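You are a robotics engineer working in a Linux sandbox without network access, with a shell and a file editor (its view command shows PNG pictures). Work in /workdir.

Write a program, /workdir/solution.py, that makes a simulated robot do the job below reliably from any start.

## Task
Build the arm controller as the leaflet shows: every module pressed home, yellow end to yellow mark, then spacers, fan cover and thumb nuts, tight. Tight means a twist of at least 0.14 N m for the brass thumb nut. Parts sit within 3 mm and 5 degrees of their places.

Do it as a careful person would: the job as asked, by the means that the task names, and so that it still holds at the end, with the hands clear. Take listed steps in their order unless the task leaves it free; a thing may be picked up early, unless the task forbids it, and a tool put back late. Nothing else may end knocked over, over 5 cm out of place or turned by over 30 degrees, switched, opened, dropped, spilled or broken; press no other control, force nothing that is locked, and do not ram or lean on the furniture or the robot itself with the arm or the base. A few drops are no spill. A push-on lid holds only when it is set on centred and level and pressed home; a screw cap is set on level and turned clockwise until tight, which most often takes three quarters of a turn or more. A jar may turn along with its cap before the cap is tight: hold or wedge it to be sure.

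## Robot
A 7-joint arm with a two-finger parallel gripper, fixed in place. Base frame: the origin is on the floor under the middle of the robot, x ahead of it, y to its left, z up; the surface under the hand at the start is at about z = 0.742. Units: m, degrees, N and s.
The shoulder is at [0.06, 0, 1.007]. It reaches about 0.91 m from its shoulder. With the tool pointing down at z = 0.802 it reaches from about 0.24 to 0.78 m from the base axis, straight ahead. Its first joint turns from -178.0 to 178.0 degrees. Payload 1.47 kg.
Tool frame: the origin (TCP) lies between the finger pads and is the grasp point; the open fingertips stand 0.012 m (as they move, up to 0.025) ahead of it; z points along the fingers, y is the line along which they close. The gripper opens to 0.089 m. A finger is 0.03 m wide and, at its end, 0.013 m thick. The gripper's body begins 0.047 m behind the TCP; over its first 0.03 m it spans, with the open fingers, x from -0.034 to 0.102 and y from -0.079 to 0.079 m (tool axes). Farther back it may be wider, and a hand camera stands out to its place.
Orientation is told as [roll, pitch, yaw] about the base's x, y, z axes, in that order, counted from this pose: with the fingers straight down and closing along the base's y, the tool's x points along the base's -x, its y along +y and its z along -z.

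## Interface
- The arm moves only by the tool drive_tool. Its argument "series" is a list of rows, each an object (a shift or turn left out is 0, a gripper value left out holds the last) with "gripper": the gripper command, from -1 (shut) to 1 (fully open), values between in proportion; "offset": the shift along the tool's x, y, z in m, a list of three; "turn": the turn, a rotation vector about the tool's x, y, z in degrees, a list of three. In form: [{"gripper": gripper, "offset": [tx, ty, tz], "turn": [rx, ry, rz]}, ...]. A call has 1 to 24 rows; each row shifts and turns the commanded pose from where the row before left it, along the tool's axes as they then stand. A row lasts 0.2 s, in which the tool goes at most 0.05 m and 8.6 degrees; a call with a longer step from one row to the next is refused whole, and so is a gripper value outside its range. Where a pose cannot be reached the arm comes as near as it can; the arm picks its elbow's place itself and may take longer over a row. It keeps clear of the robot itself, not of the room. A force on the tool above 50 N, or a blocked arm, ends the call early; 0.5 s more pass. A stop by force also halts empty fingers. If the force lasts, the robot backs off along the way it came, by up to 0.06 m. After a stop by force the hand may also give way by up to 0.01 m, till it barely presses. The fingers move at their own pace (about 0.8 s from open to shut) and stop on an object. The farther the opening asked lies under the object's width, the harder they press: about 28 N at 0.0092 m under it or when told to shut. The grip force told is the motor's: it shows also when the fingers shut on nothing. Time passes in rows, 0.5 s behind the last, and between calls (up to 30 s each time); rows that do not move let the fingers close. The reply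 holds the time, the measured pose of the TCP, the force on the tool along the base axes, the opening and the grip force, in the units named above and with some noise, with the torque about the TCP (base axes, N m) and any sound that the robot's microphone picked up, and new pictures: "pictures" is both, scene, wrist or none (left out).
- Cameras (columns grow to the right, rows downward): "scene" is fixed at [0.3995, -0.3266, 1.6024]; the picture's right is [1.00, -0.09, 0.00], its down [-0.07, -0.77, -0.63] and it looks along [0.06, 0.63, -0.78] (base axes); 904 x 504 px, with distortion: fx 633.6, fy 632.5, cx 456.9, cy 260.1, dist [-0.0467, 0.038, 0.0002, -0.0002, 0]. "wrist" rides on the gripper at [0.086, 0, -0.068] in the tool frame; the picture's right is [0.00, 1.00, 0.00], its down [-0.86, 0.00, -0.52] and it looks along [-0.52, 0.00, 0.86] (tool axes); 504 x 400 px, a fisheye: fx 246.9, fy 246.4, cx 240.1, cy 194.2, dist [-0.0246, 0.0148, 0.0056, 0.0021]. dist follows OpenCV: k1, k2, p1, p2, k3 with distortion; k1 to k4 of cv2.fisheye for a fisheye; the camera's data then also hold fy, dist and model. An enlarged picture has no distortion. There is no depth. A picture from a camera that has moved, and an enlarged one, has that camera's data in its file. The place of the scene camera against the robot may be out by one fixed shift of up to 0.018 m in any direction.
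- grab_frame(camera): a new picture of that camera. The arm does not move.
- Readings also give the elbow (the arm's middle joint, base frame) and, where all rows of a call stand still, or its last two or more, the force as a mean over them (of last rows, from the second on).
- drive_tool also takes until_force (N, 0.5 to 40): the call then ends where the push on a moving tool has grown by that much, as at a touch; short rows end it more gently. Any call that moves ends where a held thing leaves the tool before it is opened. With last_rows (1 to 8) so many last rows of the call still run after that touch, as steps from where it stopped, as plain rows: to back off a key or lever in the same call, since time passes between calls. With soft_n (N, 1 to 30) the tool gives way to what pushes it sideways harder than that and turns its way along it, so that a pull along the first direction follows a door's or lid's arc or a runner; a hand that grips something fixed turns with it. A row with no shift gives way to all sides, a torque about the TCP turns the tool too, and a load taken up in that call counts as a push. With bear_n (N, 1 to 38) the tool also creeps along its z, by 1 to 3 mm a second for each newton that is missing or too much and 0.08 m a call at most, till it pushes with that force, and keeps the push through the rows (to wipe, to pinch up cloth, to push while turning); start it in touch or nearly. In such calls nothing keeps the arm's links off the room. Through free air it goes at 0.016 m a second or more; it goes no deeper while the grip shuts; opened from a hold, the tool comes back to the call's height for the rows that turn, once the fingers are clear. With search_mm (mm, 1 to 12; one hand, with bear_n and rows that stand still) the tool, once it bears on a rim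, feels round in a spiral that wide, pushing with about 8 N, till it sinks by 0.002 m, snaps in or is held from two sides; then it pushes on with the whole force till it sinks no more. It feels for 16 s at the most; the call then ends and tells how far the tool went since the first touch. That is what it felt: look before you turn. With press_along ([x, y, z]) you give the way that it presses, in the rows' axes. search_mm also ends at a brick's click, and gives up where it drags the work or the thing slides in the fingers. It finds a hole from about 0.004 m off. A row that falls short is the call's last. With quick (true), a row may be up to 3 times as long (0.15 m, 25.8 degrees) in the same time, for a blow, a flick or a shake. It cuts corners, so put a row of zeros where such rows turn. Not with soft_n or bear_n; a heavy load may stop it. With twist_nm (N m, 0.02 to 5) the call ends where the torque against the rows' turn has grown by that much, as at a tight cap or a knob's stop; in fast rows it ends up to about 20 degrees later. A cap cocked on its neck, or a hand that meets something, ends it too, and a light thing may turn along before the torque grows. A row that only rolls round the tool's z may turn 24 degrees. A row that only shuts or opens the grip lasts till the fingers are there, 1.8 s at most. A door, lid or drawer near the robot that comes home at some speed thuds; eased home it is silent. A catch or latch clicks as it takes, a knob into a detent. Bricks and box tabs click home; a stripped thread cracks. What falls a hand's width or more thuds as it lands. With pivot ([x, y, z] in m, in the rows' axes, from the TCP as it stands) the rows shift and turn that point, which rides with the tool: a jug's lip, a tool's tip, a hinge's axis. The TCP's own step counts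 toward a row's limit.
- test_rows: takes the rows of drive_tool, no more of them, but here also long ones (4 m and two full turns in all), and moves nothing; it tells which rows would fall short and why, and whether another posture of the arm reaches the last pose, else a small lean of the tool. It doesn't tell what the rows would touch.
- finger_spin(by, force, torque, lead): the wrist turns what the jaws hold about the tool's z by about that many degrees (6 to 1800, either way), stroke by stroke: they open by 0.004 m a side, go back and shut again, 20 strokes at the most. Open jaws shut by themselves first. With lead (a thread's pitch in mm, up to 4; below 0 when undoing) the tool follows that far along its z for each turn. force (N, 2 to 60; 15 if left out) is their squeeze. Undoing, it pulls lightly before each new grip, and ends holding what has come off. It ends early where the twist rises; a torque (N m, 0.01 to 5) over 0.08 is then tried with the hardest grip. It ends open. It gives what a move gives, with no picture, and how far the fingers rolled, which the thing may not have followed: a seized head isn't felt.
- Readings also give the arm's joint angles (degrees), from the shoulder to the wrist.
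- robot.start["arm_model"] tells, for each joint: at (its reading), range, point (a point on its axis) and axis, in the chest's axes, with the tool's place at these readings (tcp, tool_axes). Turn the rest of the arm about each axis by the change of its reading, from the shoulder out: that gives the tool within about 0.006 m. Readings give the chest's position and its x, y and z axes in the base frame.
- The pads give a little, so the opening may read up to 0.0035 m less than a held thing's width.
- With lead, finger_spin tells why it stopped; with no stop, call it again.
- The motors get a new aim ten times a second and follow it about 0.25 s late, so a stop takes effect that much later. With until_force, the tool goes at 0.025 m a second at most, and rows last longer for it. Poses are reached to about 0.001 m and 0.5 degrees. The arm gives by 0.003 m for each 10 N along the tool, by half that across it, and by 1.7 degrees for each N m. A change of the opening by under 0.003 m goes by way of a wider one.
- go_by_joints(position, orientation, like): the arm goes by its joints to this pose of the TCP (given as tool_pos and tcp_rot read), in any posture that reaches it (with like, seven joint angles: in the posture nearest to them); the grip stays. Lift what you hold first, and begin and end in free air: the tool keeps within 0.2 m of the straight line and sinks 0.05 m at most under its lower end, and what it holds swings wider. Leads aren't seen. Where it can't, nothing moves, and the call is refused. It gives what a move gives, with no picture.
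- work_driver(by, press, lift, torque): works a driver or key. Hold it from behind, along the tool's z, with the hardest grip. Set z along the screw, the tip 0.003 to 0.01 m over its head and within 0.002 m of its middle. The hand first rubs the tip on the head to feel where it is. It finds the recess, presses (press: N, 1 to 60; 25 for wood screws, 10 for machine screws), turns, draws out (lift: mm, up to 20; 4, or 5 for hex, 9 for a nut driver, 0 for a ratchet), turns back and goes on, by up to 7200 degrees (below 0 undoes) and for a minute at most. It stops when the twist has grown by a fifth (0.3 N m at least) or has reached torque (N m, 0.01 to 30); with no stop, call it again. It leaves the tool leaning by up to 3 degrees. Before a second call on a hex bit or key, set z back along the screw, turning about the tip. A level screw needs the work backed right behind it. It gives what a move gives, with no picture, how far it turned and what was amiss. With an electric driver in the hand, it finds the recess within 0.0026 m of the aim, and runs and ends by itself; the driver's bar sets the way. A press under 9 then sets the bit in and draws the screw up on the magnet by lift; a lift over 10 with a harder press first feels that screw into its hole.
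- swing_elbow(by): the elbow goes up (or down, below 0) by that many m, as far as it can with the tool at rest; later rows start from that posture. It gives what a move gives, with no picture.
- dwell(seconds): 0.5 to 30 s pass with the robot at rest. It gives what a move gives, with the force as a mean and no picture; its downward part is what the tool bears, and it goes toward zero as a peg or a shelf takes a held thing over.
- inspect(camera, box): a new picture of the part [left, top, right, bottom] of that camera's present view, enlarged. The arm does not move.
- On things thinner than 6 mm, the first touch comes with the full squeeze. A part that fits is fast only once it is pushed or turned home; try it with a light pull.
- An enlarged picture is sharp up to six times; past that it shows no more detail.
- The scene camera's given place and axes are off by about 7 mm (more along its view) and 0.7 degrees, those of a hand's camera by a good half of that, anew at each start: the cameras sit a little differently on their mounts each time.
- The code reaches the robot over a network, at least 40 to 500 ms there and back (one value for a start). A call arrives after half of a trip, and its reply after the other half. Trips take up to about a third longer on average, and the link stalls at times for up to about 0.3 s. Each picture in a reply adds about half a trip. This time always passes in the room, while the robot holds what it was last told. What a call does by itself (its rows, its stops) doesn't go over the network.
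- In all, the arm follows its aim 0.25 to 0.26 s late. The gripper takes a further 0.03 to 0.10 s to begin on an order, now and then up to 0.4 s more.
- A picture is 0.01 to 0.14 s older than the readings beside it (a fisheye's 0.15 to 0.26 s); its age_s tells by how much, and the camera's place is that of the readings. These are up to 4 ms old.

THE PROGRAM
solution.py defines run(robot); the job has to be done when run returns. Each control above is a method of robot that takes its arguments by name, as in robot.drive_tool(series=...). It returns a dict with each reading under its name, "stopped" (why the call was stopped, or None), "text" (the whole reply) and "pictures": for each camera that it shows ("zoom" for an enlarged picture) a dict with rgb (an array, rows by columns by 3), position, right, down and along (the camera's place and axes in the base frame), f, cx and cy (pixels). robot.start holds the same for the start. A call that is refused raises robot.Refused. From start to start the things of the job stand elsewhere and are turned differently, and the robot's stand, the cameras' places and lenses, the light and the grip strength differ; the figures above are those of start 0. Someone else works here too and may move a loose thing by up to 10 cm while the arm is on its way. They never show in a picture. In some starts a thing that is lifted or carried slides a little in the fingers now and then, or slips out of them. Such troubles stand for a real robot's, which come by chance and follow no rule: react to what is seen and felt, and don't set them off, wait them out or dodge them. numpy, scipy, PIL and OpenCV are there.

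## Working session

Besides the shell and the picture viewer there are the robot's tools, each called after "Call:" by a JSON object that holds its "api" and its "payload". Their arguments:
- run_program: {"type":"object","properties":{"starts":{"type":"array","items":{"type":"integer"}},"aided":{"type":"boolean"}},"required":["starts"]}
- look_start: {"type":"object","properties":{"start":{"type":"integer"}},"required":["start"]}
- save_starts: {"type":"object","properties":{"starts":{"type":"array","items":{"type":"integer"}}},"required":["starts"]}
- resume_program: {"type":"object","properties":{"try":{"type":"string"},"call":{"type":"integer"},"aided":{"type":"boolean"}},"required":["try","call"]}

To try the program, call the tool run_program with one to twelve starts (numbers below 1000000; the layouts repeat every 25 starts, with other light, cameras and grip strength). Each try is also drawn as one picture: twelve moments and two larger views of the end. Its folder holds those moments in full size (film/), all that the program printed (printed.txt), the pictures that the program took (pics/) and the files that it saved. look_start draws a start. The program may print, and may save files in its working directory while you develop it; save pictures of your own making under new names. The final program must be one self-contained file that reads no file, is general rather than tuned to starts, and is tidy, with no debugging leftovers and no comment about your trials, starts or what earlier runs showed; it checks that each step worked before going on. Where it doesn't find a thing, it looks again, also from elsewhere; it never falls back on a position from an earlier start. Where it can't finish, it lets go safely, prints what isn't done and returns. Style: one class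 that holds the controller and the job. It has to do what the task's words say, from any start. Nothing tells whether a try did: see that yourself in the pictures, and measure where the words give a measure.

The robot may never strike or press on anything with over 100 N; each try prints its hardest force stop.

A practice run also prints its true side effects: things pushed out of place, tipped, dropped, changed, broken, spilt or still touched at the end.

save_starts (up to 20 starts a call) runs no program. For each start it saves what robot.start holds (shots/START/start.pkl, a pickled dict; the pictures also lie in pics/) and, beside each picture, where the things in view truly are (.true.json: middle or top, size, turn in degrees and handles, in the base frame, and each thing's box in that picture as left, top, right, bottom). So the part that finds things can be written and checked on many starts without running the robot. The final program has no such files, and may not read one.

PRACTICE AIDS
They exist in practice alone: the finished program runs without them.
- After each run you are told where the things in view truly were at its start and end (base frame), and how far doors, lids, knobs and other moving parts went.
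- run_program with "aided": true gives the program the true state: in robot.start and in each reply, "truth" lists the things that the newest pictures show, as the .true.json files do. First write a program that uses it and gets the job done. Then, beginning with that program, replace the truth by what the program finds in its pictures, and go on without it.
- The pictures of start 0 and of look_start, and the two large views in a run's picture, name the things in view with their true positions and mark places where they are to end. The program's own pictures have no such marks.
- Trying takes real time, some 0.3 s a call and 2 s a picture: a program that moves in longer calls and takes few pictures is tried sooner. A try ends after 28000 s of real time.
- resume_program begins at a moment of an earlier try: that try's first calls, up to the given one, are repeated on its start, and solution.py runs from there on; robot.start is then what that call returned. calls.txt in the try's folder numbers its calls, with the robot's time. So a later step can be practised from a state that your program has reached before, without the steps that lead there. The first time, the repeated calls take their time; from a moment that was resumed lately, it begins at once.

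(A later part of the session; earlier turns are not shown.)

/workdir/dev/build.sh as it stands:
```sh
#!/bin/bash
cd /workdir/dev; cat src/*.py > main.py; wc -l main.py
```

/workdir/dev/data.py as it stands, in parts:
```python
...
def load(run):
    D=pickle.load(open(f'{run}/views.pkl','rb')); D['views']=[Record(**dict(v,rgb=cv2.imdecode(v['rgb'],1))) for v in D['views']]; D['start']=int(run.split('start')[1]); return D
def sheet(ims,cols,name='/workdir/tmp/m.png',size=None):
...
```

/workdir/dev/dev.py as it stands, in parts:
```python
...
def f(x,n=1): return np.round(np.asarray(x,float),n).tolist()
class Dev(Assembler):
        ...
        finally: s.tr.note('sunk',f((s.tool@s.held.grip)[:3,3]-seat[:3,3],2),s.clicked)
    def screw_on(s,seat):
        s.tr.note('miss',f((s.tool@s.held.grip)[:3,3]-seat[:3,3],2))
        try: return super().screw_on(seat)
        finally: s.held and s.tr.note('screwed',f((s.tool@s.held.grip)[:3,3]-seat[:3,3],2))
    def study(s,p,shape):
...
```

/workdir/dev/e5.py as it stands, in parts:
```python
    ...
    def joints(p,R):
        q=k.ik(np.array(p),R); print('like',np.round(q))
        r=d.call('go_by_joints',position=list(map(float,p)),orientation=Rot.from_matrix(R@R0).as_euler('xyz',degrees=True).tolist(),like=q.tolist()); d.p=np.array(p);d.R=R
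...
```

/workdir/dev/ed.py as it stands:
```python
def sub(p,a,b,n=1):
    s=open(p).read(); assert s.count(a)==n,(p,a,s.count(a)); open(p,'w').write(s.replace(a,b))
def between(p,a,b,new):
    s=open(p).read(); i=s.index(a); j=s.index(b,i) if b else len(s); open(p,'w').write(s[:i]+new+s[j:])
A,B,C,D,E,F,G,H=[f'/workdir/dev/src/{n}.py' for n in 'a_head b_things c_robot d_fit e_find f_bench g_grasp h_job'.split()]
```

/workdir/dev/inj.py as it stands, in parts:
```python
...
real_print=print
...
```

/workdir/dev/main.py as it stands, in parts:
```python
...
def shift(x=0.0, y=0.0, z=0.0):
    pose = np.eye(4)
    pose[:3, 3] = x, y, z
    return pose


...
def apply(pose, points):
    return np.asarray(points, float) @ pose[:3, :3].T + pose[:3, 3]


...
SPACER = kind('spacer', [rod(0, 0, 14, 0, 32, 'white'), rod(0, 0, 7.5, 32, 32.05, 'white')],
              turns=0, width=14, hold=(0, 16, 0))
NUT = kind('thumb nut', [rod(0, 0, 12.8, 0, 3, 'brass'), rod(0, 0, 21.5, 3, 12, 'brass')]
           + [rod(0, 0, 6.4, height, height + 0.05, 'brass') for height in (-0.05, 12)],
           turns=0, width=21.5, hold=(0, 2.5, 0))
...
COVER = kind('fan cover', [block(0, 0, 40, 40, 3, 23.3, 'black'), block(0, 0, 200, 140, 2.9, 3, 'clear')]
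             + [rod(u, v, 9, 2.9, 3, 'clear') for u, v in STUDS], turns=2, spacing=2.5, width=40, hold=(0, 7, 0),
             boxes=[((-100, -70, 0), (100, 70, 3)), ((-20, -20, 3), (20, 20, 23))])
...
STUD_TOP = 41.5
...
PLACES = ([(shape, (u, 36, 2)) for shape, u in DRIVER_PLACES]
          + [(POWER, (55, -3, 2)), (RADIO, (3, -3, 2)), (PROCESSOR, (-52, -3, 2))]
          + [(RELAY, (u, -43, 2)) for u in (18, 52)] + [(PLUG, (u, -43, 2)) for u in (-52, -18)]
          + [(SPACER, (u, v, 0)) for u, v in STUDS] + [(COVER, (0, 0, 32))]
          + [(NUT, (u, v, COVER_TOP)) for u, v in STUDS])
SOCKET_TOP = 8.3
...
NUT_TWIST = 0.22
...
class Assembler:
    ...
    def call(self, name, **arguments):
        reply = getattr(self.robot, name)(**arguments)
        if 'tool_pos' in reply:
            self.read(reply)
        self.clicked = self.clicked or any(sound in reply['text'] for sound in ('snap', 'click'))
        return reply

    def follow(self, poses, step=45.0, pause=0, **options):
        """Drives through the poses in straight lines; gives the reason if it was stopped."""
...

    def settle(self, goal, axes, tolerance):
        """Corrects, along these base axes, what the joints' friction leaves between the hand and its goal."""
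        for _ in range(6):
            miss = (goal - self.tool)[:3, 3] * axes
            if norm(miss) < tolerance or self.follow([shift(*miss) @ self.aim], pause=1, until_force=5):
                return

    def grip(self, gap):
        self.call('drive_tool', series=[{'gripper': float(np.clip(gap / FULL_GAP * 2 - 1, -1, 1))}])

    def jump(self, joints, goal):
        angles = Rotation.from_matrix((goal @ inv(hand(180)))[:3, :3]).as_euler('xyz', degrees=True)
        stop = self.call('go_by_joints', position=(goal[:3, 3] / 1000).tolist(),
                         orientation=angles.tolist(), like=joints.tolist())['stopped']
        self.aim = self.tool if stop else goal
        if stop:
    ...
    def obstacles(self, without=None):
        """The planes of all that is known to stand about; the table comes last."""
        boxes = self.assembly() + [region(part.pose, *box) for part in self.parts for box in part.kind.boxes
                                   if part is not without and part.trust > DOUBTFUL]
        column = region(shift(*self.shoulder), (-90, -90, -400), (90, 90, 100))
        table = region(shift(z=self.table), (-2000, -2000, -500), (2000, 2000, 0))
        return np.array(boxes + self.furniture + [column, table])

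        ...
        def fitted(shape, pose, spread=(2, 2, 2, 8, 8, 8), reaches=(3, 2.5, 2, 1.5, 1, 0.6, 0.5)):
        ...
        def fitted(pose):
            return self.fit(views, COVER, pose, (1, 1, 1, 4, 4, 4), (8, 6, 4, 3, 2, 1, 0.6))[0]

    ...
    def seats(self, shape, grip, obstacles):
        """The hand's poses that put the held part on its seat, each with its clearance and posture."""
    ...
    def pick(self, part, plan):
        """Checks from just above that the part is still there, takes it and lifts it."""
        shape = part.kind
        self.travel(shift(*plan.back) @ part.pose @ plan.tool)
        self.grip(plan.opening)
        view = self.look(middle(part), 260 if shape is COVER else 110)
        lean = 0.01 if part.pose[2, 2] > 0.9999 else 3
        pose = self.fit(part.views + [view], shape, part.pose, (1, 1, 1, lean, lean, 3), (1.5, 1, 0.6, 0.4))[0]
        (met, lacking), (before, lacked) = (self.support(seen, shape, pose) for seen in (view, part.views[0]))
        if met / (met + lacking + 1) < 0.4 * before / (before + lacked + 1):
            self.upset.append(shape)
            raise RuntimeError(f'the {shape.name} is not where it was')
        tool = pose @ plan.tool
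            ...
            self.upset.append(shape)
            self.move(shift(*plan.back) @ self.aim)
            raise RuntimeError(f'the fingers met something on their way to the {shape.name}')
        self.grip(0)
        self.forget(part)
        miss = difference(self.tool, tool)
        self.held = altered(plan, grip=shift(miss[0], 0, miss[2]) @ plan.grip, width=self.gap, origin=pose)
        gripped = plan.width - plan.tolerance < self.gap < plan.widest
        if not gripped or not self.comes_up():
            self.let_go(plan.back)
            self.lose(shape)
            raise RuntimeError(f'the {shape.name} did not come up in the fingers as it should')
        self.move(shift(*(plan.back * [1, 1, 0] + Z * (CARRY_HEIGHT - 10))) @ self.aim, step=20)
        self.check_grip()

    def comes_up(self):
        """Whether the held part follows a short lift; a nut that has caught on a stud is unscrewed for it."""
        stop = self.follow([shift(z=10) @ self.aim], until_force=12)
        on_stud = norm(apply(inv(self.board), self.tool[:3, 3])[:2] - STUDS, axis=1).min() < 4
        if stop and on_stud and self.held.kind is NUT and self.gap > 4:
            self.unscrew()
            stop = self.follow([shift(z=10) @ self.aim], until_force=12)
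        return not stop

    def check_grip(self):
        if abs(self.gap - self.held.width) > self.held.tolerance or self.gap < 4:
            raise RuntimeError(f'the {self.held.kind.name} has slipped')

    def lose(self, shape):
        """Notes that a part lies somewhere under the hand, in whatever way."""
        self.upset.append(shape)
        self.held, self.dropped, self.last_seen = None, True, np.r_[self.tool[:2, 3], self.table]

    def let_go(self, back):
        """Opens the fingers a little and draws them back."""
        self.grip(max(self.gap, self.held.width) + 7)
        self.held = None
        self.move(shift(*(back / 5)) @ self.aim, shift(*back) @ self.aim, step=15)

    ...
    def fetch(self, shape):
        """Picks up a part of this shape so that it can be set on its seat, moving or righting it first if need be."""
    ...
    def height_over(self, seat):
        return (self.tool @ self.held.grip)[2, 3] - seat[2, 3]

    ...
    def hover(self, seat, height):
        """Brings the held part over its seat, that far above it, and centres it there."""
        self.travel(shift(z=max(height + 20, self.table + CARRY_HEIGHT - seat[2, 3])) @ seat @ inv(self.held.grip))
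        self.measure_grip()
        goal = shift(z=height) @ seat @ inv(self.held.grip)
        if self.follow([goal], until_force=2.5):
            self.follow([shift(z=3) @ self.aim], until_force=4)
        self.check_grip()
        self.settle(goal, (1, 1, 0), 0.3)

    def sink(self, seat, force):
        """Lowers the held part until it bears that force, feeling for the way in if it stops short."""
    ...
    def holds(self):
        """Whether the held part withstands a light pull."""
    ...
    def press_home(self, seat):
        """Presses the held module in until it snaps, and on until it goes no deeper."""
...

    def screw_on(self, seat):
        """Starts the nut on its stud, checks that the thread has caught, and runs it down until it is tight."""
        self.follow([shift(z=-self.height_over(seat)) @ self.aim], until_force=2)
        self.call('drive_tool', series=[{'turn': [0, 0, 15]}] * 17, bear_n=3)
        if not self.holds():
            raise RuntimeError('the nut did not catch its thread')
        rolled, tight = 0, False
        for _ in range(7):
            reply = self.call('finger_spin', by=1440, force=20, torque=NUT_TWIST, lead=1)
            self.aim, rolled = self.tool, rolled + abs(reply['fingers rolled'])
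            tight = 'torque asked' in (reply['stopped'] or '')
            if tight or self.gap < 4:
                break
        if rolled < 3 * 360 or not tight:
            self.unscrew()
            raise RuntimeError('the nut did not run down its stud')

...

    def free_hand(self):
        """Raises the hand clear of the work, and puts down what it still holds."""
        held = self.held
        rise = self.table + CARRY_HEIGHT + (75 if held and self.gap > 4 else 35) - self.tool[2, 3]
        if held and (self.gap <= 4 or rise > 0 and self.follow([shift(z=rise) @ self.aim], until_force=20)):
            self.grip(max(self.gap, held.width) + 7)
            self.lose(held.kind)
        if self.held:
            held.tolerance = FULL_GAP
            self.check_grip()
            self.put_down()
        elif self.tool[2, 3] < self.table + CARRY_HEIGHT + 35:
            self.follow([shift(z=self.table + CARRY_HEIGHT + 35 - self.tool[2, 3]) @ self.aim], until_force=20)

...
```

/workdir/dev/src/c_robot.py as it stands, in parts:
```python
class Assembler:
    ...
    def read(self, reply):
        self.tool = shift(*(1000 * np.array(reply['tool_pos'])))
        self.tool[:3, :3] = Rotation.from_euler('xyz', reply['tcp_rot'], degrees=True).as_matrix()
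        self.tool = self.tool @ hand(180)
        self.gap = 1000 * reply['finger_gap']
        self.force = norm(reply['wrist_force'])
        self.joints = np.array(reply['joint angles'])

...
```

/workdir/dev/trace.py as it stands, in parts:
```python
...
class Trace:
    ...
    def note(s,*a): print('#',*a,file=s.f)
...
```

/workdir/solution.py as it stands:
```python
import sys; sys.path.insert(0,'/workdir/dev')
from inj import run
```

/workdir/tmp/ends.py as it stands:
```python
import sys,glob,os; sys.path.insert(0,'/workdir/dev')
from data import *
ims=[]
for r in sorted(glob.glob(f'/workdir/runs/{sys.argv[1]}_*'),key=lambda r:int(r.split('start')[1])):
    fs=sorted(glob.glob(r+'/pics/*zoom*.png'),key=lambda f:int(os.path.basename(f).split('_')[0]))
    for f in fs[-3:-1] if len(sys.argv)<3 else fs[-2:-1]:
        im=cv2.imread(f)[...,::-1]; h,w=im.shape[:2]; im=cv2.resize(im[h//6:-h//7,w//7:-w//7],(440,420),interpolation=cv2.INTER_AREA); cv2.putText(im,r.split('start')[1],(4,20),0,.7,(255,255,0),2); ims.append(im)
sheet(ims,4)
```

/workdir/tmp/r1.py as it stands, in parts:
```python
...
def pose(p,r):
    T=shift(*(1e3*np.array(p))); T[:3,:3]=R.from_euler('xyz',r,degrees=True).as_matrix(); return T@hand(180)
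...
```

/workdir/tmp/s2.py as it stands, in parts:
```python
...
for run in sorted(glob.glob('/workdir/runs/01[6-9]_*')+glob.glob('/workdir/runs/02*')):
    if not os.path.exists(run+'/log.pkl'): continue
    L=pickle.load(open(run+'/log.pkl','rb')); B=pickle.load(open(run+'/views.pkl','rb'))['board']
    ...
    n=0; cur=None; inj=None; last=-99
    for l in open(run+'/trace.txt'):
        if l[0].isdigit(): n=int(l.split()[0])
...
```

```bash
cd /workdir; cat > /tmp/e.py <<'EOF'
from ed import *
between(C,"    def settle(self, goal, axes, tolerance):","    def grip(self, gap):",'''    def settle(self, goal, axes, tolerance):
        """Corrects, along these base axes, what the joints' friction leaves between the hand and its goal.

        Gives the reason if it was stopped.
        """
        for _ in range(6):
            miss = (goal - self.tool)[:3, 3] * axes
            if norm(miss) < tolerance:
                break
            stop = self.follow([shift(*miss) @ self.aim], pause=1, until_force=5)
            if stop:
                return stop
        return None

''')
sub(H,'''        if self.follow([goal], until_force=2.5):
            self.follow([shift(z=3) @ self.aim], until_force=4)
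        self.check_grip()
        self.settle(goal, (1, 1, 0), 0.3)
''','''        touched = self.follow([goal], until_force=2.5)
        for _ in range(3):
            if touched:
                self.follow([shift(z=3) @ self.aim], until_force=4)
            self.check_grip()
            touched = self.settle(goal, (1, 1, 0), 0.3)
            if not touched:
                break
''')
between(G,"    def comes_up(self):","    def check_grip(self):",'''    def on_its_stud(self):
        """Whether the fingers hold a nut that sits on the stud it is meant for."""
        offset = (self.tool @ self.held.grip - self.seat)[:3, 3]
        return self.held.kind is NUT and norm(offset[:2]) < 4 and offset[2] < 11

''')
sub(G,"""        if not gripped or not self.comes_up():
""","""        if gripped and self.on_its_stud() and self.holds():
            return
        if not gripped or self.follow([shift(z=10) @ self.aim], until_force=12):
""")
sub(G,'''"""Checks from just above that the part is still there, takes it and lifts it."""''','''"""Checks from just above that the part is still there, takes it and lifts it.

        A nut that has fallen onto its own stud and caught the thread is held where it is.
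        """''')
between(H,"    def screw_on(self, seat):","    def free_hand(self):",'''    def start_thread(self, seat):
        """Turns the held nut onto its stud and checks that the thread has caught."""
        self.follow([shift(z=-self.height_over(seat)) @ self.aim], until_force=2)
        self.call('drive_tool', series=[{'turn': [0, 0, 15]}] * 17, bear_n=3)
        if not self.holds():
            raise RuntimeError('the nut did not catch its thread')

    def tighten(self):
        """Runs the nut down its stud until it is tight."""
        rolled, tight = 0, False
        for _ in range(7):
            reply = self.call('finger_spin', by=1440, force=20, torque=NUT_TWIST, lead=1)
            self.aim, rolled = self.tool, rolled + abs(reply['fingers rolled'])
            tight = 'torque asked' in (reply['stopped'] or '')
            if tight or self.gap < 4:
                break
        if rolled < 3 * 360 or not tight:
            self.unscrew()
            raise RuntimeError('the nut did not run down its stud')

    def unscrew(self):
        """Takes the nut off its stud again, or leaves it loose there."""
        for _ in range(3):
            stop = self.call('finger_spin', by=-1440, force=20, torque=2 * NUT_TWIST, lead=-1)['stopped']
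            self.aim = self.tool
            if 'come off' in (stop or '') or self.gap < 4:
                return
        self.let_go(Z * 50)
        self.lose(NUT)

    def set_on(self, shape):
        """Sets the held part on its seat, in whichever of its like turns suits the arm best; gives its pose."""
        ends = list(self.seats(shape, self.held.grip, self.obstacles()))
        if not ends:
            raise RuntimeError(f'the seat of the {shape.name} is out of reach')
        seat = min(ends, key=lambda end: abs(end.joints[6] - self.joints[6]) - 40 * min(end.room, 14)).pose
        on_studs = shape in (SPACER, COVER, NUT)
        self.hover(seat, self.board[2, 3] + (STUD_TOP if on_studs else SOCKET_TOP) + 3 - seat[2, 3])
        self.clicked = False
        if shape is NUT:
            self.start_thread(seat)
        elif on_studs:
            self.sink(seat, 6)
        else:
            self.press_home(seat)
        return seat

    def fit_part(self, shape):
        """Fetches one part, makes it fast on its seat and lets go."""
        self.fetch(shape)
        seat = self.seat if self.on_its_stud() else self.set_on(shape)
        if shape is NUT:
            self.tighten()
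        self.fitted.append(Record(kind=shape, pose=seat))
        self.needed.pop(0)
        self.let_go(Z * 50)

''')
sub('dev.py',"""    def screw_on(s,seat):
        s.tr.note('miss',f((s.tool@s.held.grip)[:3,3]-seat[:3,3],2))
        try: return super().screw_on(seat)
        finally: s.held and s.tr.note('screwed',f((s.tool@s.held.grip)[:3,3]-seat[:3,3],2))""","""    def start_thread(s,seat):
        s.tr.note('miss',f((s.tool@s.held.grip)[:3,3]-seat[:3,3],2)); return super().start_thread(seat)
    def tighten(s):
        s.tr.note('tighten',f((s.tool@s.held.grip)[:3,3]-s.seat[:3,3],2))
        try: return super().tighten()
        finally: s.held and s.tr.note('screwed',f((s.tool@s.held.grip)[:3,3]-s.seat[:3,3],2))""")
EOF
cd dev; PYTHONPATH=. python /tmp/e.py && ./build.sh; awk 'length>120' main.py
cat > nuts.py <<'EOF'
"""Practice only: spacers, cover and nuts alone, each nut dropped once over its stud."""
from inj import *
import inj
PLACES[:]=PLACES[11:]+PLACES[:11]
class Nuts(Inject):
    def persist(s,action,*args):
        if not args: s.why=[]; return Dev.persist(s,action)
        step,shape=args; t0=len(s.tr.log)
        if step>8: raise LookupError('nuts done')
        s.mode=mode='hover' if shape is NUT else None; s.why=[]; ok=False
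        try: Dev.persist(s,action,*args); ok=True
        finally:
            s.tr.note('RESULT',step,shape.name,mode,ok,s.why); s.stats.append((bool(mode),ok))
            if not ok or len(s.why)>bool(mode): real_print(step,shape.name,mode,'ok' if ok else 'FAILED',s.why[bool(mode):][:6],f'calls {t0}-{len(s.tr.log)}')
def run(robot): dev.run(robot,Nuts)
EOF
cd ..; printf "import sys; sys.path.insert(0,'/workdir/dev')\nfrom nuts import run\n" > solution.py; python -c "import solution"
```

```text
1681 main.py
```

Call:
{"api": "run_program", "payload": {"starts": [347,364,330,352], "aided": true}}

```text
start 347: the program ran to its end; ended at 2123 s after 727 calls; force stops 0; side effects: none; picture: runs/031_start347/film.png
truly, at the start (base frame, m): white cover spacer middle [0.654, 0.289, 0.758], turned 160.0 degrees; white cover spacer middle [0.542, 0.143, 0.758], turned 40.0 degrees; white cover spacer middle [0.305, -0.067, 0.758], turned 85.0 degrees; white cover spacer middle [0.264, 0.055, 0.758], turned -68.0 degrees; clear fan cover middle [0.441, 0.24, 0.753], turned 87.0 degrees; red driver module middle [0.278, -0.135, 0.753], turned -68.0 degrees; purple driver module middle [0.383, -0.294, 0.753], turned 99.0 degrees; purple driver module middle [0.543, -0.159, 0.753], turned -118.0 degrees; red driver module middle [0.409, -0.146, 0.753], turned -74.0 degrees; blue processor stick middle [0.497, -0.269, 0.749], turned 96.0 degrees; black radio module middle [0.345, -0.2, 0.749], turned 97.0 degrees; teal power module middle [0.28, -0.213, 0.752], turned -54.0 degrees; orange relay middle [0.412, -0.241, 0.753], turned 38.0 degrees; orange relay middle [0.418, -0.197, 0.753], turned -84.0 degrees; green terminal plug middle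 [0.464, -0.209, 0.752], turned -46.0 degrees; green terminal plug middle [0.495, -0.133, 0.752], turned 143.0 degrees
truly, at the end (base frame, m): white cover spacer middle [0.36, 0.078, 0.769], turned 124.0 degrees; white cover spacer middle [0.36, -0.098, 0.769], turned -1.0 degrees; white cover spacer middle [0.476, 0.078, 0.769], turned 77.0 degrees; white cover spacer middle [0.476, -0.098, 0.769], turned -22.0 degrees; clear fan cover middle [0.419, -0.01, 0.796], turned 90.0 degrees; red driver module middle [0.278, -0.135, 0.753], turned -68.0 degrees; purple driver module middle [0.383, -0.294, 0.753], turned 99.0 degrees; purple driver module middle [0.543, -0.159, 0.753], turned -118.0 degrees; red driver module middle [0.409, -0.146, 0.753], turned -74.0 degrees; blue processor stick middle [0.497, -0.269, 0.749], turned 96.0 degrees; black radio module middle [0.345, -0.2, 0.749], turned 97.0 degrees; teal power module middle [0.28, -0.213, 0.752], turned -54.0 degrees; orange relay middle [0.412, -0.241, 0.753], turned 38.0 degrees; orange relay middle [0.418, -0.197, 0.753], turned -84.0 degrees; green terminal plug middle [0.464, -0.209, 0.752], turned -46.0 degrees; green terminal plug middle [0.495, -0.133, 0.752], turned 143.0 degrees
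8 thumb nut hover ok ['the thumb nut has slipped.'] calls 613-726
Giving up: nuts done.
Not fitted: red driver, purple driver, purple driver, red driver, teal power module, black radio module, blue processor, orange relay, orange relay, green plug, green plug
drops 4 recovered 4
done 9 t 2123.1 cpu 520

start 364: the program ran to its end; ended at 1627 s after 588 calls; force stops 0; side effects: none; picture: runs/031_start364/film.png
truly, at the start (base frame, m): white cover spacer middle [0.461, 0.578, 0.758], turned 108.0 degrees; white cover spacer middle [0.602, 0.351, 0.758], turned 152.0 degrees; white cover spacer middle [0.599, 0.393, 0.758], turned 39.0 degrees; white cover spacer middle [0.567, 0.372, 0.758], turned 69.0 degrees; clear fan cover middle [0.31, 0.457, 0.753], turned 32.0 degrees; red driver module middle [0.706, 0.055, 0.753], turned -52.0 degrees; purple driver module middle [0.778, 0.239, 0.753], turned -137.0 degrees; purple driver module middle [0.571, 0.428, 0.753], turned -41.0 degrees; red driver module middle [0.647, 0.19, 0.753], turned 172.0 degrees; blue processor stick middle [0.482, 0.139, 0.749], turned 127.0 degrees; black radio module middle [0.881, 0.234, 0.749], turned 126.0 degrees; teal power module middle [0.729, 0.101, 0.752], turned -77.0 degrees; orange relay middle [0.746, 0.153, 0.753], turned -76.0 degrees; orange relay middle [0.542, 0.116, 0.753], turned 132.0 degrees; green terminal plug middle [0.649, 0.135, 0.752], turned 44.0 degrees; green terminal plug middle [0.511, 0.419, 0.752], turned -171.0 degrees
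truly, at the end (base frame, m): white cover spacer middle [0.412, 0.31, 0.769], turned 84.0 degrees; white cover spacer middle [0.618, 0.268, 0.769], turned 125.0 degrees; white cover spacer middle [0.536, 0.185, 0.769], turned -26.0 degrees; white cover spacer middle [0.493, 0.392, 0.769], turned 63.0 degrees; clear fan cover middle [0.515, 0.288, 0.796], turned -45.0 degrees; red driver module middle [0.706, 0.055, 0.753], turned -52.0 degrees; purple driver module middle [0.778, 0.239, 0.753], turned -137.0 degrees; purple driver module middle [0.571, 0.428, 0.753], turned -41.0 degrees; red driver module middle [0.647, 0.19, 0.753], turned 172.0 degrees; blue processor stick middle [0.482, 0.139, 0.749], turned 127.0 degrees; black radio module middle [0.881, 0.234, 0.749], turned 126.0 degrees; teal power module middle [0.729, 0.101, 0.752], turned -77.0 degrees; orange relay middle [0.746, 0.153, 0.753], turned -76.0 degrees; orange relay middle [0.542, 0.116, 0.753], turned 132.0 degrees; green terminal plug middle [0.649, 0.135, 0.752], turned 44.0 degrees; green terminal plug middle [0.511, 0.419, 0.752], turned -171.0 degrees
Giving up: nuts done.
Not fitted: red driver, purple driver, purple driver, red driver, teal power module, black radio module, blue processor, orange relay, orange relay, green plug, green plug
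drops 4 recovered 4
done 9 t 1626.9 cpu 261

start 330: the program ran to its end; ended at 1781 s after 628 calls; force stops 0; side effects: none; picture: runs/031_start330/film.png
truly, at the start (base frame, m): white cover spacer middle [0.468, 0.363, 0.758], turned -162.0 degrees; white cover spacer middle [0.339, 0.504, 0.758], turned -15.0 degrees; white cover spacer middle [0.392, 0.622, 0.758], turned -94.0 degrees; white cover spacer middle [0.521, 0.106, 0.758], turned 104.0 degrees; clear fan cover middle [0.223, 0.412, 0.753], turned 60.0 degrees; red driver module middle [0.707, 0.182, 0.753], turned -39.0 degrees; purple driver module middle [0.522, 0.285, 0.753], turned 176.0 degrees; purple driver module middle [0.638, 0.15, 0.753], turned 100.0 degrees; red driver module middle [0.646, 0.236, 0.753], turned 108.0 degrees; blue processor stick middle [0.582, 0.112, 0.749], turned 135.0 degrees; black radio module middle [0.494, 0.163, 0.749], turned -129.0 degrees; teal power module middle [0.363, 0.168, 0.752], turned -81.0 degrees; orange relay middle [0.552, 0.077, 0.753], turned 10.0 degrees; orange relay middle [0.52, 0.032, 0.753], turned -57.0 degrees; green terminal plug middle [0.477, 0.015, 0.752], turned 133.0 degrees; green terminal plug middle [0.249, 0.225, 0.752], turned 19.0 degrees
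truly, at the end (base frame, m): white cover spacer middle [0.388, 0.357, 0.769], turned 153.0 degrees; white cover spacer middle [0.43, 0.15, 0.769], turned -41.0 degrees; white cover spacer middle [0.305, 0.275, 0.769], turned -43.0 degrees; white cover spacer middle [0.512, 0.232, 0.769], turned 100.0 degrees; clear fan cover middle [0.41, 0.253, 0.796], turned -45.0 degrees; red driver module middle [0.707, 0.182, 0.753], turned -39.0 degrees; purple driver module middle [0.522, 0.285, 0.753], turned 176.0 degrees; purple driver module middle [0.638, 0.15, 0.753], turned 100.0 degrees; red driver module middle [0.646, 0.236, 0.753], turned 108.0 degrees; blue processor stick middle [0.582, 0.112, 0.749], turned 135.0 degrees; black radio module middle [0.494, 0.163, 0.749], turned -129.0 degrees; teal power module middle [0.363, 0.168, 0.752], turned -81.0 degrees; orange relay middle [0.552, 0.077, 0.753], turned 10.0 degrees; orange relay middle [0.52, 0.032, 0.753], turned -57.0 degrees; green terminal plug middle [0.477, 0.015, 0.752], turned 133.0 degrees; green terminal plug middle [0.249, 0.225, 0.752], turned 19.0 degrees
Giving up: nuts done.
Not fitted: red driver, purple driver, purple driver, red driver, teal power module, black radio module, blue processor, orange relay, orange relay, green plug, green plug
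drops 4 recovered 4
done 9 t 1781.4 cpu 500

start 352: the program ran to its end; ended at 1616 s after 567 calls; force stops 0; side effects: none; picture: runs/031_start352/film.png
truly, at the start (base frame, m): white cover spacer middle [0.538, -0.027, 0.758], turned 38.0 degrees; white cover spacer middle [0.383, 0.064, 0.758], turned 22.0 degrees; white cover spacer middle [0.328, -0.087, 0.758], turned 117.0 degrees; white cover spacer middle [0.519, 0.231, 0.758], turned -180.0 degrees; clear fan cover middle [0.374, 0.167, 0.753], turned 4.0 degrees; red driver module middle [0.396, -0.275, 0.753], turned -107.0 degrees; purple driver module middle [0.608, -0.304, 0.753], turned -164.0 degrees; purple driver module middle [0.546, -0.26, 0.753], turned 70.0 degrees; red driver module middle [0.387, -0.358, 0.753], turned -111.0 degrees; blue processor stick middle [0.5, -0.359, 0.749], turned 23.0 degrees; black radio module middle [0.315, -0.201, 0.749], turned 88.0 degrees; teal power module middle [0.268, -0.123, 0.752], turned 146.0 degrees; orange relay middle [0.427, -0.228, 0.753], turned 27.0 degrees; orange relay middle [0.304, -0.278, 0.753], turned 38.0 degrees; green terminal plug middle [0.276, -0.37, 0.752], turned 141.0 degrees; green terminal plug middle [0.31, 0.011, 0.752], turned 95.0 degrees
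truly, at the end (base frame, m): white cover spacer middle [0.476, -0.148, 0.769], turned 67.0 degrees; white cover spacer middle [0.36, -0.148, 0.769], turned -69.0 degrees; white cover spacer middle [0.476, 0.028, 0.769], turned 128.0 degrees; white cover spacer middle [0.36, 0.028, 0.769], turned 153.0 degrees; clear fan cover middle [0.418, -0.06, 0.796], turned -90.0 degrees; red driver module middle [0.396, -0.275, 0.753], turned -107.0 degrees; purple driver module middle [0.608, -0.304, 0.753], turned -164.0 degrees; purple driver module middle [0.546, -0.26, 0.753], turned 70.0 degrees; red driver module middle [0.387, -0.358, 0.753], turned -111.0 degrees; blue processor stick middle [0.5, -0.359, 0.749], turned 23.0 degrees; black radio module middle [0.315, -0.201, 0.749], turned 88.0 degrees; teal power module middle [0.268, -0.123, 0.752], turned 146.0 degrees; orange relay middle [0.427, -0.228, 0.753], turned 27.0 degrees; orange relay middle [0.304, -0.278, 0.753], turned 38.0 degrees; green terminal plug middle [0.276, -0.37, 0.752], turned 141.0 degrees; green terminal plug middle [0.31, 0.011, 0.752], turned 95.0 degrees
Giving up: nuts done.
Not fitted: red driver, purple driver, purple driver, red driver, teal power module, black radio module, blue processor, orange relay, orange relay, green plug, green plug
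drops 4 recovered 4
done 9 t 1616.2 cpu 280
```

```bash
cd /workdir; cat > tmp/n1.py <<'EOF'
import sys,re; sys.path.insert(0,'/workdir/dev')
from data import *
for run in sorted(glob.glob('/workdir/runs/031_*')):
    L=pickle.load(open(run+'/log.pkl','rb')); B=pickle.load(open(run+'/views.pkl','rb'))['board']
    out=[];rolled=0;direct=True
    for l in open(run+'/trace.txt'):
        if l.startswith('# ====='): direct=True
        if l.startswith('# miss'): direct=False
        if l.startswith('# tighten'): h=eval(l[l.index('['):])[2]; rolled=0
        m=re.search(r'fingers rolled: ([-\d.]+)',l)
        if m: rolled+=float(m[1])
        if l.startswith('# screwed'): out.append((direct,h,rolled,eval(l[l.index('['):])[2]))
    print(run[-3:],out)
    seen={}
    for e in L:
        for t in e.get('truth') or []:
            if 'nut' in t['name']:
                p=apply(inv(B),np.array(t['centre'])*1e3)
                if norm(abs(p[:2])-(88,58))<3: seen[tuple(np.sign(p[:2]))]=round(p[2],1)
    print(list(seen.values()))
EOF
python tmp/n1.py; python tmp/ends.py 031
```

```text
330 [(True, 5.58, 2191.0, -0.11), (True, 5.32, 2172.0, -0.07), (True, 5.66, 2162.0, -1.55), (True, 5.27, 2256.0, -2.83)]
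[]
347 [(True, 5.57, 2191.0, -0.62), (True, 5.56, 2172.0, -0.04), (True, 5.73, 2312.0, -3.66), (True, 5.74, 2179.0, -0.06)]
[]
352 [(True, 5.86, 2201.0, 1.86), (True, 5.95, 2192.0, -0.25), (True, 6.1, 2181.0, -3.1), (True, 6.23, 2156.0, 0.63)]
[]
364 [(True, 5.52, 2171.0, -0.07), (True, 5.7, 2186.0, -1.5), (True, 5.67, 2177.0, 1.27), (False, 5.22, 1915.0, 1.13)]
[]
```

View /workdir/tmp/m.png

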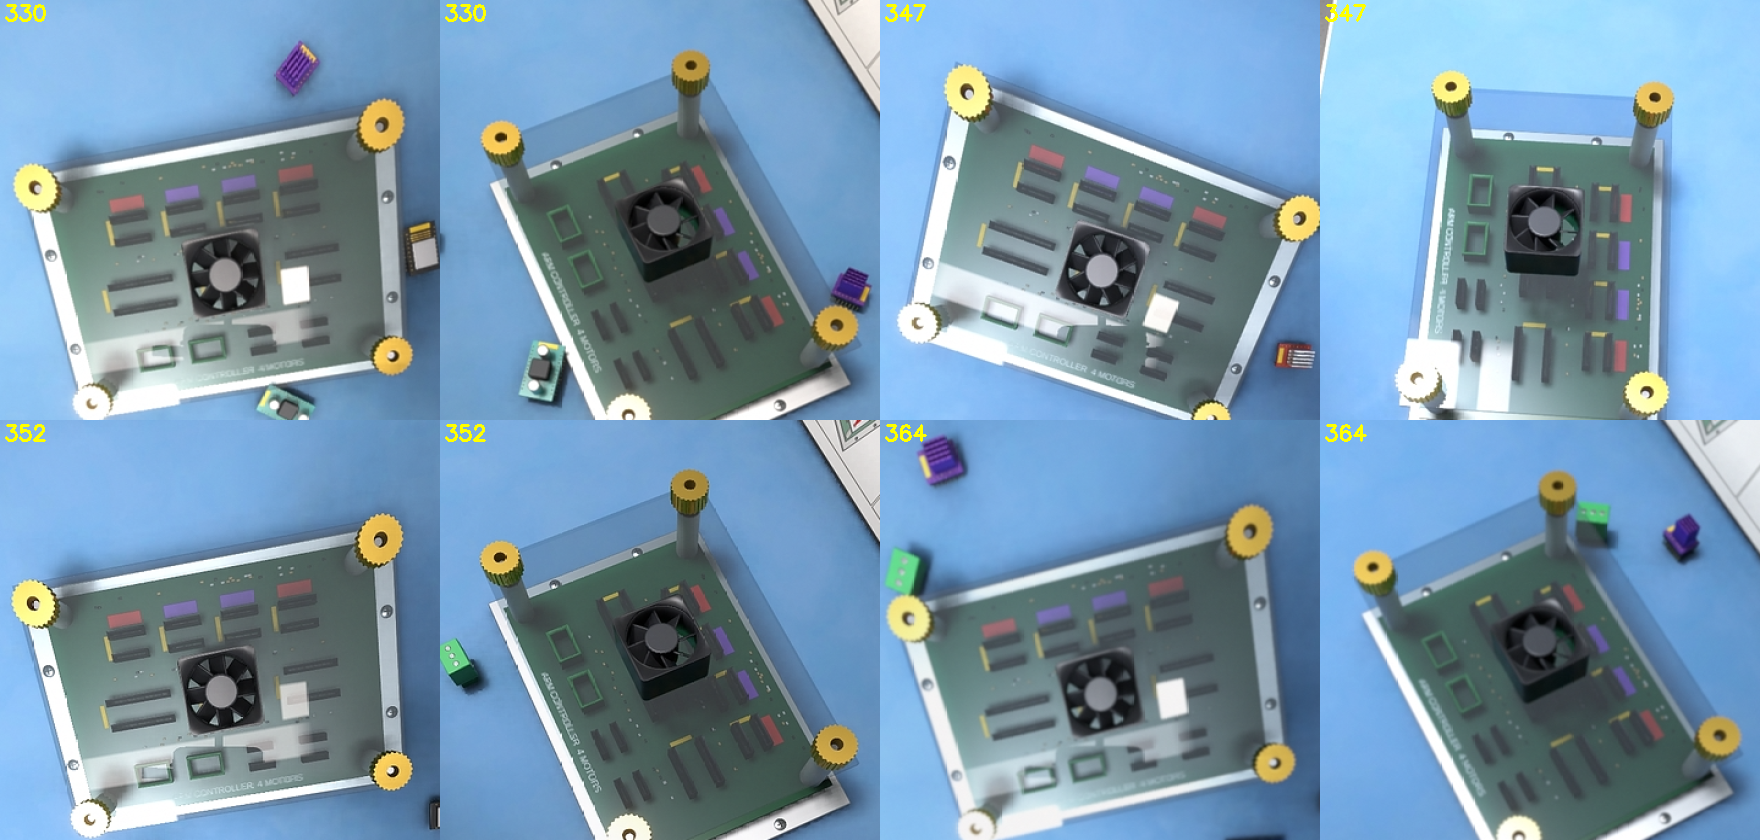

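```bash
cd /workdir; cat > tmp/n2.py <<'EOF'
import sys,re; sys.path.insert(0,'/workdir/dev')
from data import *
R=[]
for run in sorted(glob.glob('/workdir/runs/0[123][0-9]_*')):
    if run[-12:-9]<'019' and '/01' in run and not '/019' in run: continue
    try: lines=open(run+'/trace.txt').read().split('\n')
    except OSError: continue
    sp=[]
    for l in lines:
        if l.startswith('# ====='): sp=[]
        if 'finger_spin by=1440' in l: sp.append(l)
        if l.startswith('# screwed') and sp:
            z=eval(l[l.index('['):])[2]; R.append((z,run[14:],sp)); sp=[]
z=np.array([r[0] for r in R]); print(len(z),np.percentile(z,[0,5,25,50,75,95,100]))
for r in sorted(R)[:7]+sorted(R)[-3:]:
    print(r[0],r[1])
    for l in r[2]: print('   ',re.sub(r'finger_spin.*lead=1|the twist at the wrist rose to the','',l)[:200])
EOF
python tmp/n2.py; python - <<'EOF'
import pickle
L=pickle.load(open('/workdir/runs/031_start347/log.pkl','rb'))
for e in [e for e in L if e['name']=='finger_spin'][4:7]: print(e['text'],'\n')
EOF
```

```text
116 [-3.66 -2.48 -0.9  -0.01  0.6   1.56 10.21]
-3.66 031_start347
    600  t1616.3 [360.1, -98.1, 817.3] [0.4, -0.1, -0.1] gap 33.0 ['fingers rolled: 1100.0', 'strokes: 7']
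    601  t1685.0 [360.6, -98.3, 813.1] [0.2, -0.6, -1.0] gap 32.0 ['fingers rolled: 1080.0', 'strokes: 7']
    602  t1713.8 [359.6, -98.4, 812.4] [-0.8, -0.2, 90.6] gap 31.9 STOP  torque asked for ['mean force: [-1.22, -0.21, -0.04]', 'fingers rolled: 132.0', 'strokes: 3']
-3.18 030_start319
    1094  t2187.0 [512.1, 232.0, 815.9] [0.0, 0.4, 49.6] gap 32.0 ['fingers rolled: 1130.0', 'strokes: 7']
    1095  t2253.3 [512.0, 232.1, 813.3] [0.7, 0.1, 153.4] gap 32.7 ['fingers rolled: 844.0', 'strokes: 7']
    1096  t2279.9 [511.4, 231.9, 812.6] [0.6, -0.3, -178.5] gap 33.2 STOP  torque asked for ['fingers rolled: 144.0', 'strokes: 4']
-3.12 029_start306
    1070  t2485.2 [199.5, 380.3, 817.2] [0.2, -0.2, 95.0] gap 32.6 ['fingers rolled: 1090.0', 'strokes: 7']
    1071  t2562.6 [200.0, 380.0, 812.9] [-0.1, 0.2, 155.1] gap 32.6 ['fingers rolled: 881.0', 'strokes: 8']
    1072  t2575.8 [199.6, 379.8, 812.8] [-0.1, 0.0, 125.7] gap 32.6 STOP  torque asked for ['fingers rolled: 18.0', 'strokes: 2']
-3.1 031_start352
    469  t1208.9 [360.3, -148.6, 817.9] [0.8, -0.1, -7.1] gap 32.9 ['fingers rolled: 1090.0', 'strokes: 7']
    470  t1277.6 [361.2, -148.1, 814.0] [0.4, -0.5, -7.5] gap 33.2 ['fingers rolled: 1080.0', 'strokes: 7']
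    471  t1297.4 [360.6, -148.8, 813.0] [-0.3, 0.8, 148.0] gap 31.9 STOP  torque asked for ['fingers rolled: 11.0', 'strokes: 2']
-2.83 031_start330
    614  t1660.2 [305.2, 274.4, 817.0] [-0.5, -0.3, 71.2] gap 32.6 ['fingers rolled: 1110.0', 'strokes: 7']
    615  t1739.2 [305.4, 273.7, 812.6] [-0.1, 0.1, 114.3] gap 33.0 ['fingers rolled: 1037.0', 'strokes: 8']
    616  t1763.7 [305.3, 274.0, 812.6] [0.1, 0.1, -120.0] gap 32.5 STOP  torque asked for ['fingers rolled: 109.0', 'strokes: 3']
-2.74 025_start245
    1310  t2839.2 [234.8, 344.9, 816.1] [0.3, -0.3, 95.1] gap 32.7 ['fingers rolled: 1080.0', 'strokes: 7']
    1311  t2906.6 [235.5, 344.3, 813.8] [-0.3, -0.9, 135.0] gap 32.7 ['fingers rolled: 906.0', 'strokes: 7']
    1312  t2926.9 [235.3, 343.9, 813.3] [0.0, 0.9, -68.1] gap 34.5 STOP  torque asked for ['fingers rolled: 21.0', 'strokes: 2']
-2.4 019_start162
    836  t1742.1 [582.4, 302.6, 816.5] [-0.3, -0.4, 30.0] gap 32.6 ['fingers rolled: 1110.0', 'strokes: 7']
    837  t1809.3 [582.9, 302.6, 813.7] [0.1, 0.4, 108.5] gap 32.9 ['fingers rolled: 881.0', 'strokes: 7']
    838  t1835.8 [581.5, 302.0, 812.6] [0.1, -0.3, -150.9] gap 33.3 STOP  torque asked for ['fingers rolled: 139.0', 'strokes: 3']
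1.86 031_start352
    305  t590.9 [476.0, 27.9, 819.3] [0.2, -0.3, 33.4] gap 32.8 ['fingers rolled: 1110.0', 'strokes: 7']
    306  t659.4 [475.7, 27.9, 817.7] [-0.7, -0.5, 33.1] gap 33.1 ['fingers rolled: 1080.0', 'strokes: 7']
    307  t678.4 [476.1, 27.9, 817.5] [0.3, 0.7, -160.6] gap 32.3 STOP  torque asked for ['fingers rolled: 11.0', 'strokes: 2']
2.15 019_start157
    950  t1796.9 [457.5, 427.5, 820.0] [-0.1, 0.1, 39.1] gap 33.1 ['fingers rolled: 1120.0', 'strokes: 7']
    951  t1862.4 [458.0, 427.3, 818.4] [0.4, -0.3, 172.5] gap 32.5 STOP  torque asked for ['fingers rolled: 820.0', 'strokes: 7']
10.21 024_start212
    1191  t2438.7 [501.3, 220.6, 814.5] [0.5, 0.3, 9.2] gap 32.6 ['fingers rolled: 1130.0', 'strokes: 7']
    1192  t2498.3 [500.6, 220.6, 812.9] [0.2, 0.1, 8.5] gap 33.2 ['fingers rolled: 720.0', 'strokes: 7']
    1193  t2524.9 [501.1, 220.7, 812.6] [-0.3, -0.5, -171.0] gap 21.5 Mz0.11 STOP the force on the tool passed its limit at 50 N (the readings are from after the stop) ['stops so far: 1, the hardest at 50
t: 1355.0
tool_pos: [0.4765, -0.0978, 0.8159]
tcp_rot: [-0.3, -0.3, 12.1]
wrist_force: [-0.3, -0.1, -0.3]
mean force: [-0.02, -0.13, 0.01]
moment: [0.0, -0.01, -0.02]
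finger_gap: 0.0321
gripper_force: 0.0
joint angles: [3.5, 6.7, -16.6, 137.3, 3.1, 35.9, 152.4]
elbow: [0.1442, -0.0126, 1.2921]
chest position: [-0.0, 0.0001, 1.007]
chest axes: [[1.0, 0.0, 0.0], [0.0, 1.0, 0.0], [0.0, 0.0, 1.0]]
fingers rolled: 1080.0
strokes: 7 

t: 1374.4
tool_pos: [0.4767, -0.0981, 0.8159]
tcp_rot: [0.2, 0.2, 176.1]
wrist_force: [0.1, 0.1, -0.2]
mean force: [-0.05, 0.0, -0.18]
moment: [0.01, -0.02, 0.0]
finger_gap: 0.0321
gripper_force: 0.1
joint angles: [-8.2, 6.6, -5.0, 137.0, 0.7, 36.2, -9.8]
elbow: [0.1438, -0.0161, 1.2932]
chest position: [-0.0, 0.0001, 1.007]
chest axes: [[1.0, 0.0, 0.0], [0.0, 1.0, 0.0], [0.0, 0.0, 1.0]]
fingers rolled: 2.0
strokes: 2
stopped: the twist at the wrist rose to the torque asked for 

t: 1616.3
tool_pos: [0.3601, -0.0981, 0.8173]
tcp_rot: [0.4, -0.1, -0.1]
wrist_force: [0.5, -0.4, 0.6]
mean force: [-0.03, 0.02, 0.15]
moment: [0.0, 0.0, 0.02]
finger_gap: 0.033
gripper_force: 0.0
joint angles: [-29.7, -13.7, 12.2, 159.2, 5.9, 34.3, 157.4]
elbow: [0.0492, 0.0185, 1.302]
chest position: [-0.0, 0.0001, 1.007]
chest axes: [[1.0, 0.0, 0.0], [0.0, 1.0, 0.0], [0.0, 0.0, 1.0]]
fingers rolled: 1100.0
strokes: 7 
```

```bash
cd /workdir; cat solution.py; ls dev dev/src; wc -l dev/main.py dev/final_023.py; cat dev/build.sh; cat dev/ed.py
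```

```text
import sys; sys.path.insert(0,'/workdir/dev')
from nuts import run
dev:
__pycache__
base.py
board1.py
board2.py
build.sh
crop.py
data.py
dev.py
e1.py
e2.py
e3.py
e4.py
e5.py
e6.py
e7.py
e8.py
e9.py
ed.py
fails.py
final_023.py
fit.py
inj.py
kin.py
load.py
main.py
main_019.py
main_021.py
main_pre.py
mont.py
nuts.py
parts1.py
pr.sh
res.json
res.py
show.py
src
src_013
src_017
src_018
tr.py
trace.py
x1.py

dev/src:
a_head.py
b_things.py
c_robot.py
d_fit.py
e_find.py
f_bench.py
g_grasp.py
h_job.py
  1681 dev/main.py
  1629 dev/final_023.py
  3310 total
#!/bin/bash
cd /workdir/dev; cat src/*.py > main.py; wc -l main.py
def sub(p,a,b,n=1):
    s=open(p).read(); assert s.count(a)==n,(p,a,s.count(a)); open(p,'w').write(s.replace(a,b))
def between(p,a,b,new):
    s=open(p).read(); i=s.index(a); j=s.index(b,i) if b else len(s); open(p,'w').write(s[:i]+new+s[j:])
A,B,C,D,E,F,G,H=[f'/workdir/dev/src/{n}.py' for n in 'a_head b_things c_robot d_fit e_find f_bench g_grasp h_job'.split()]
```

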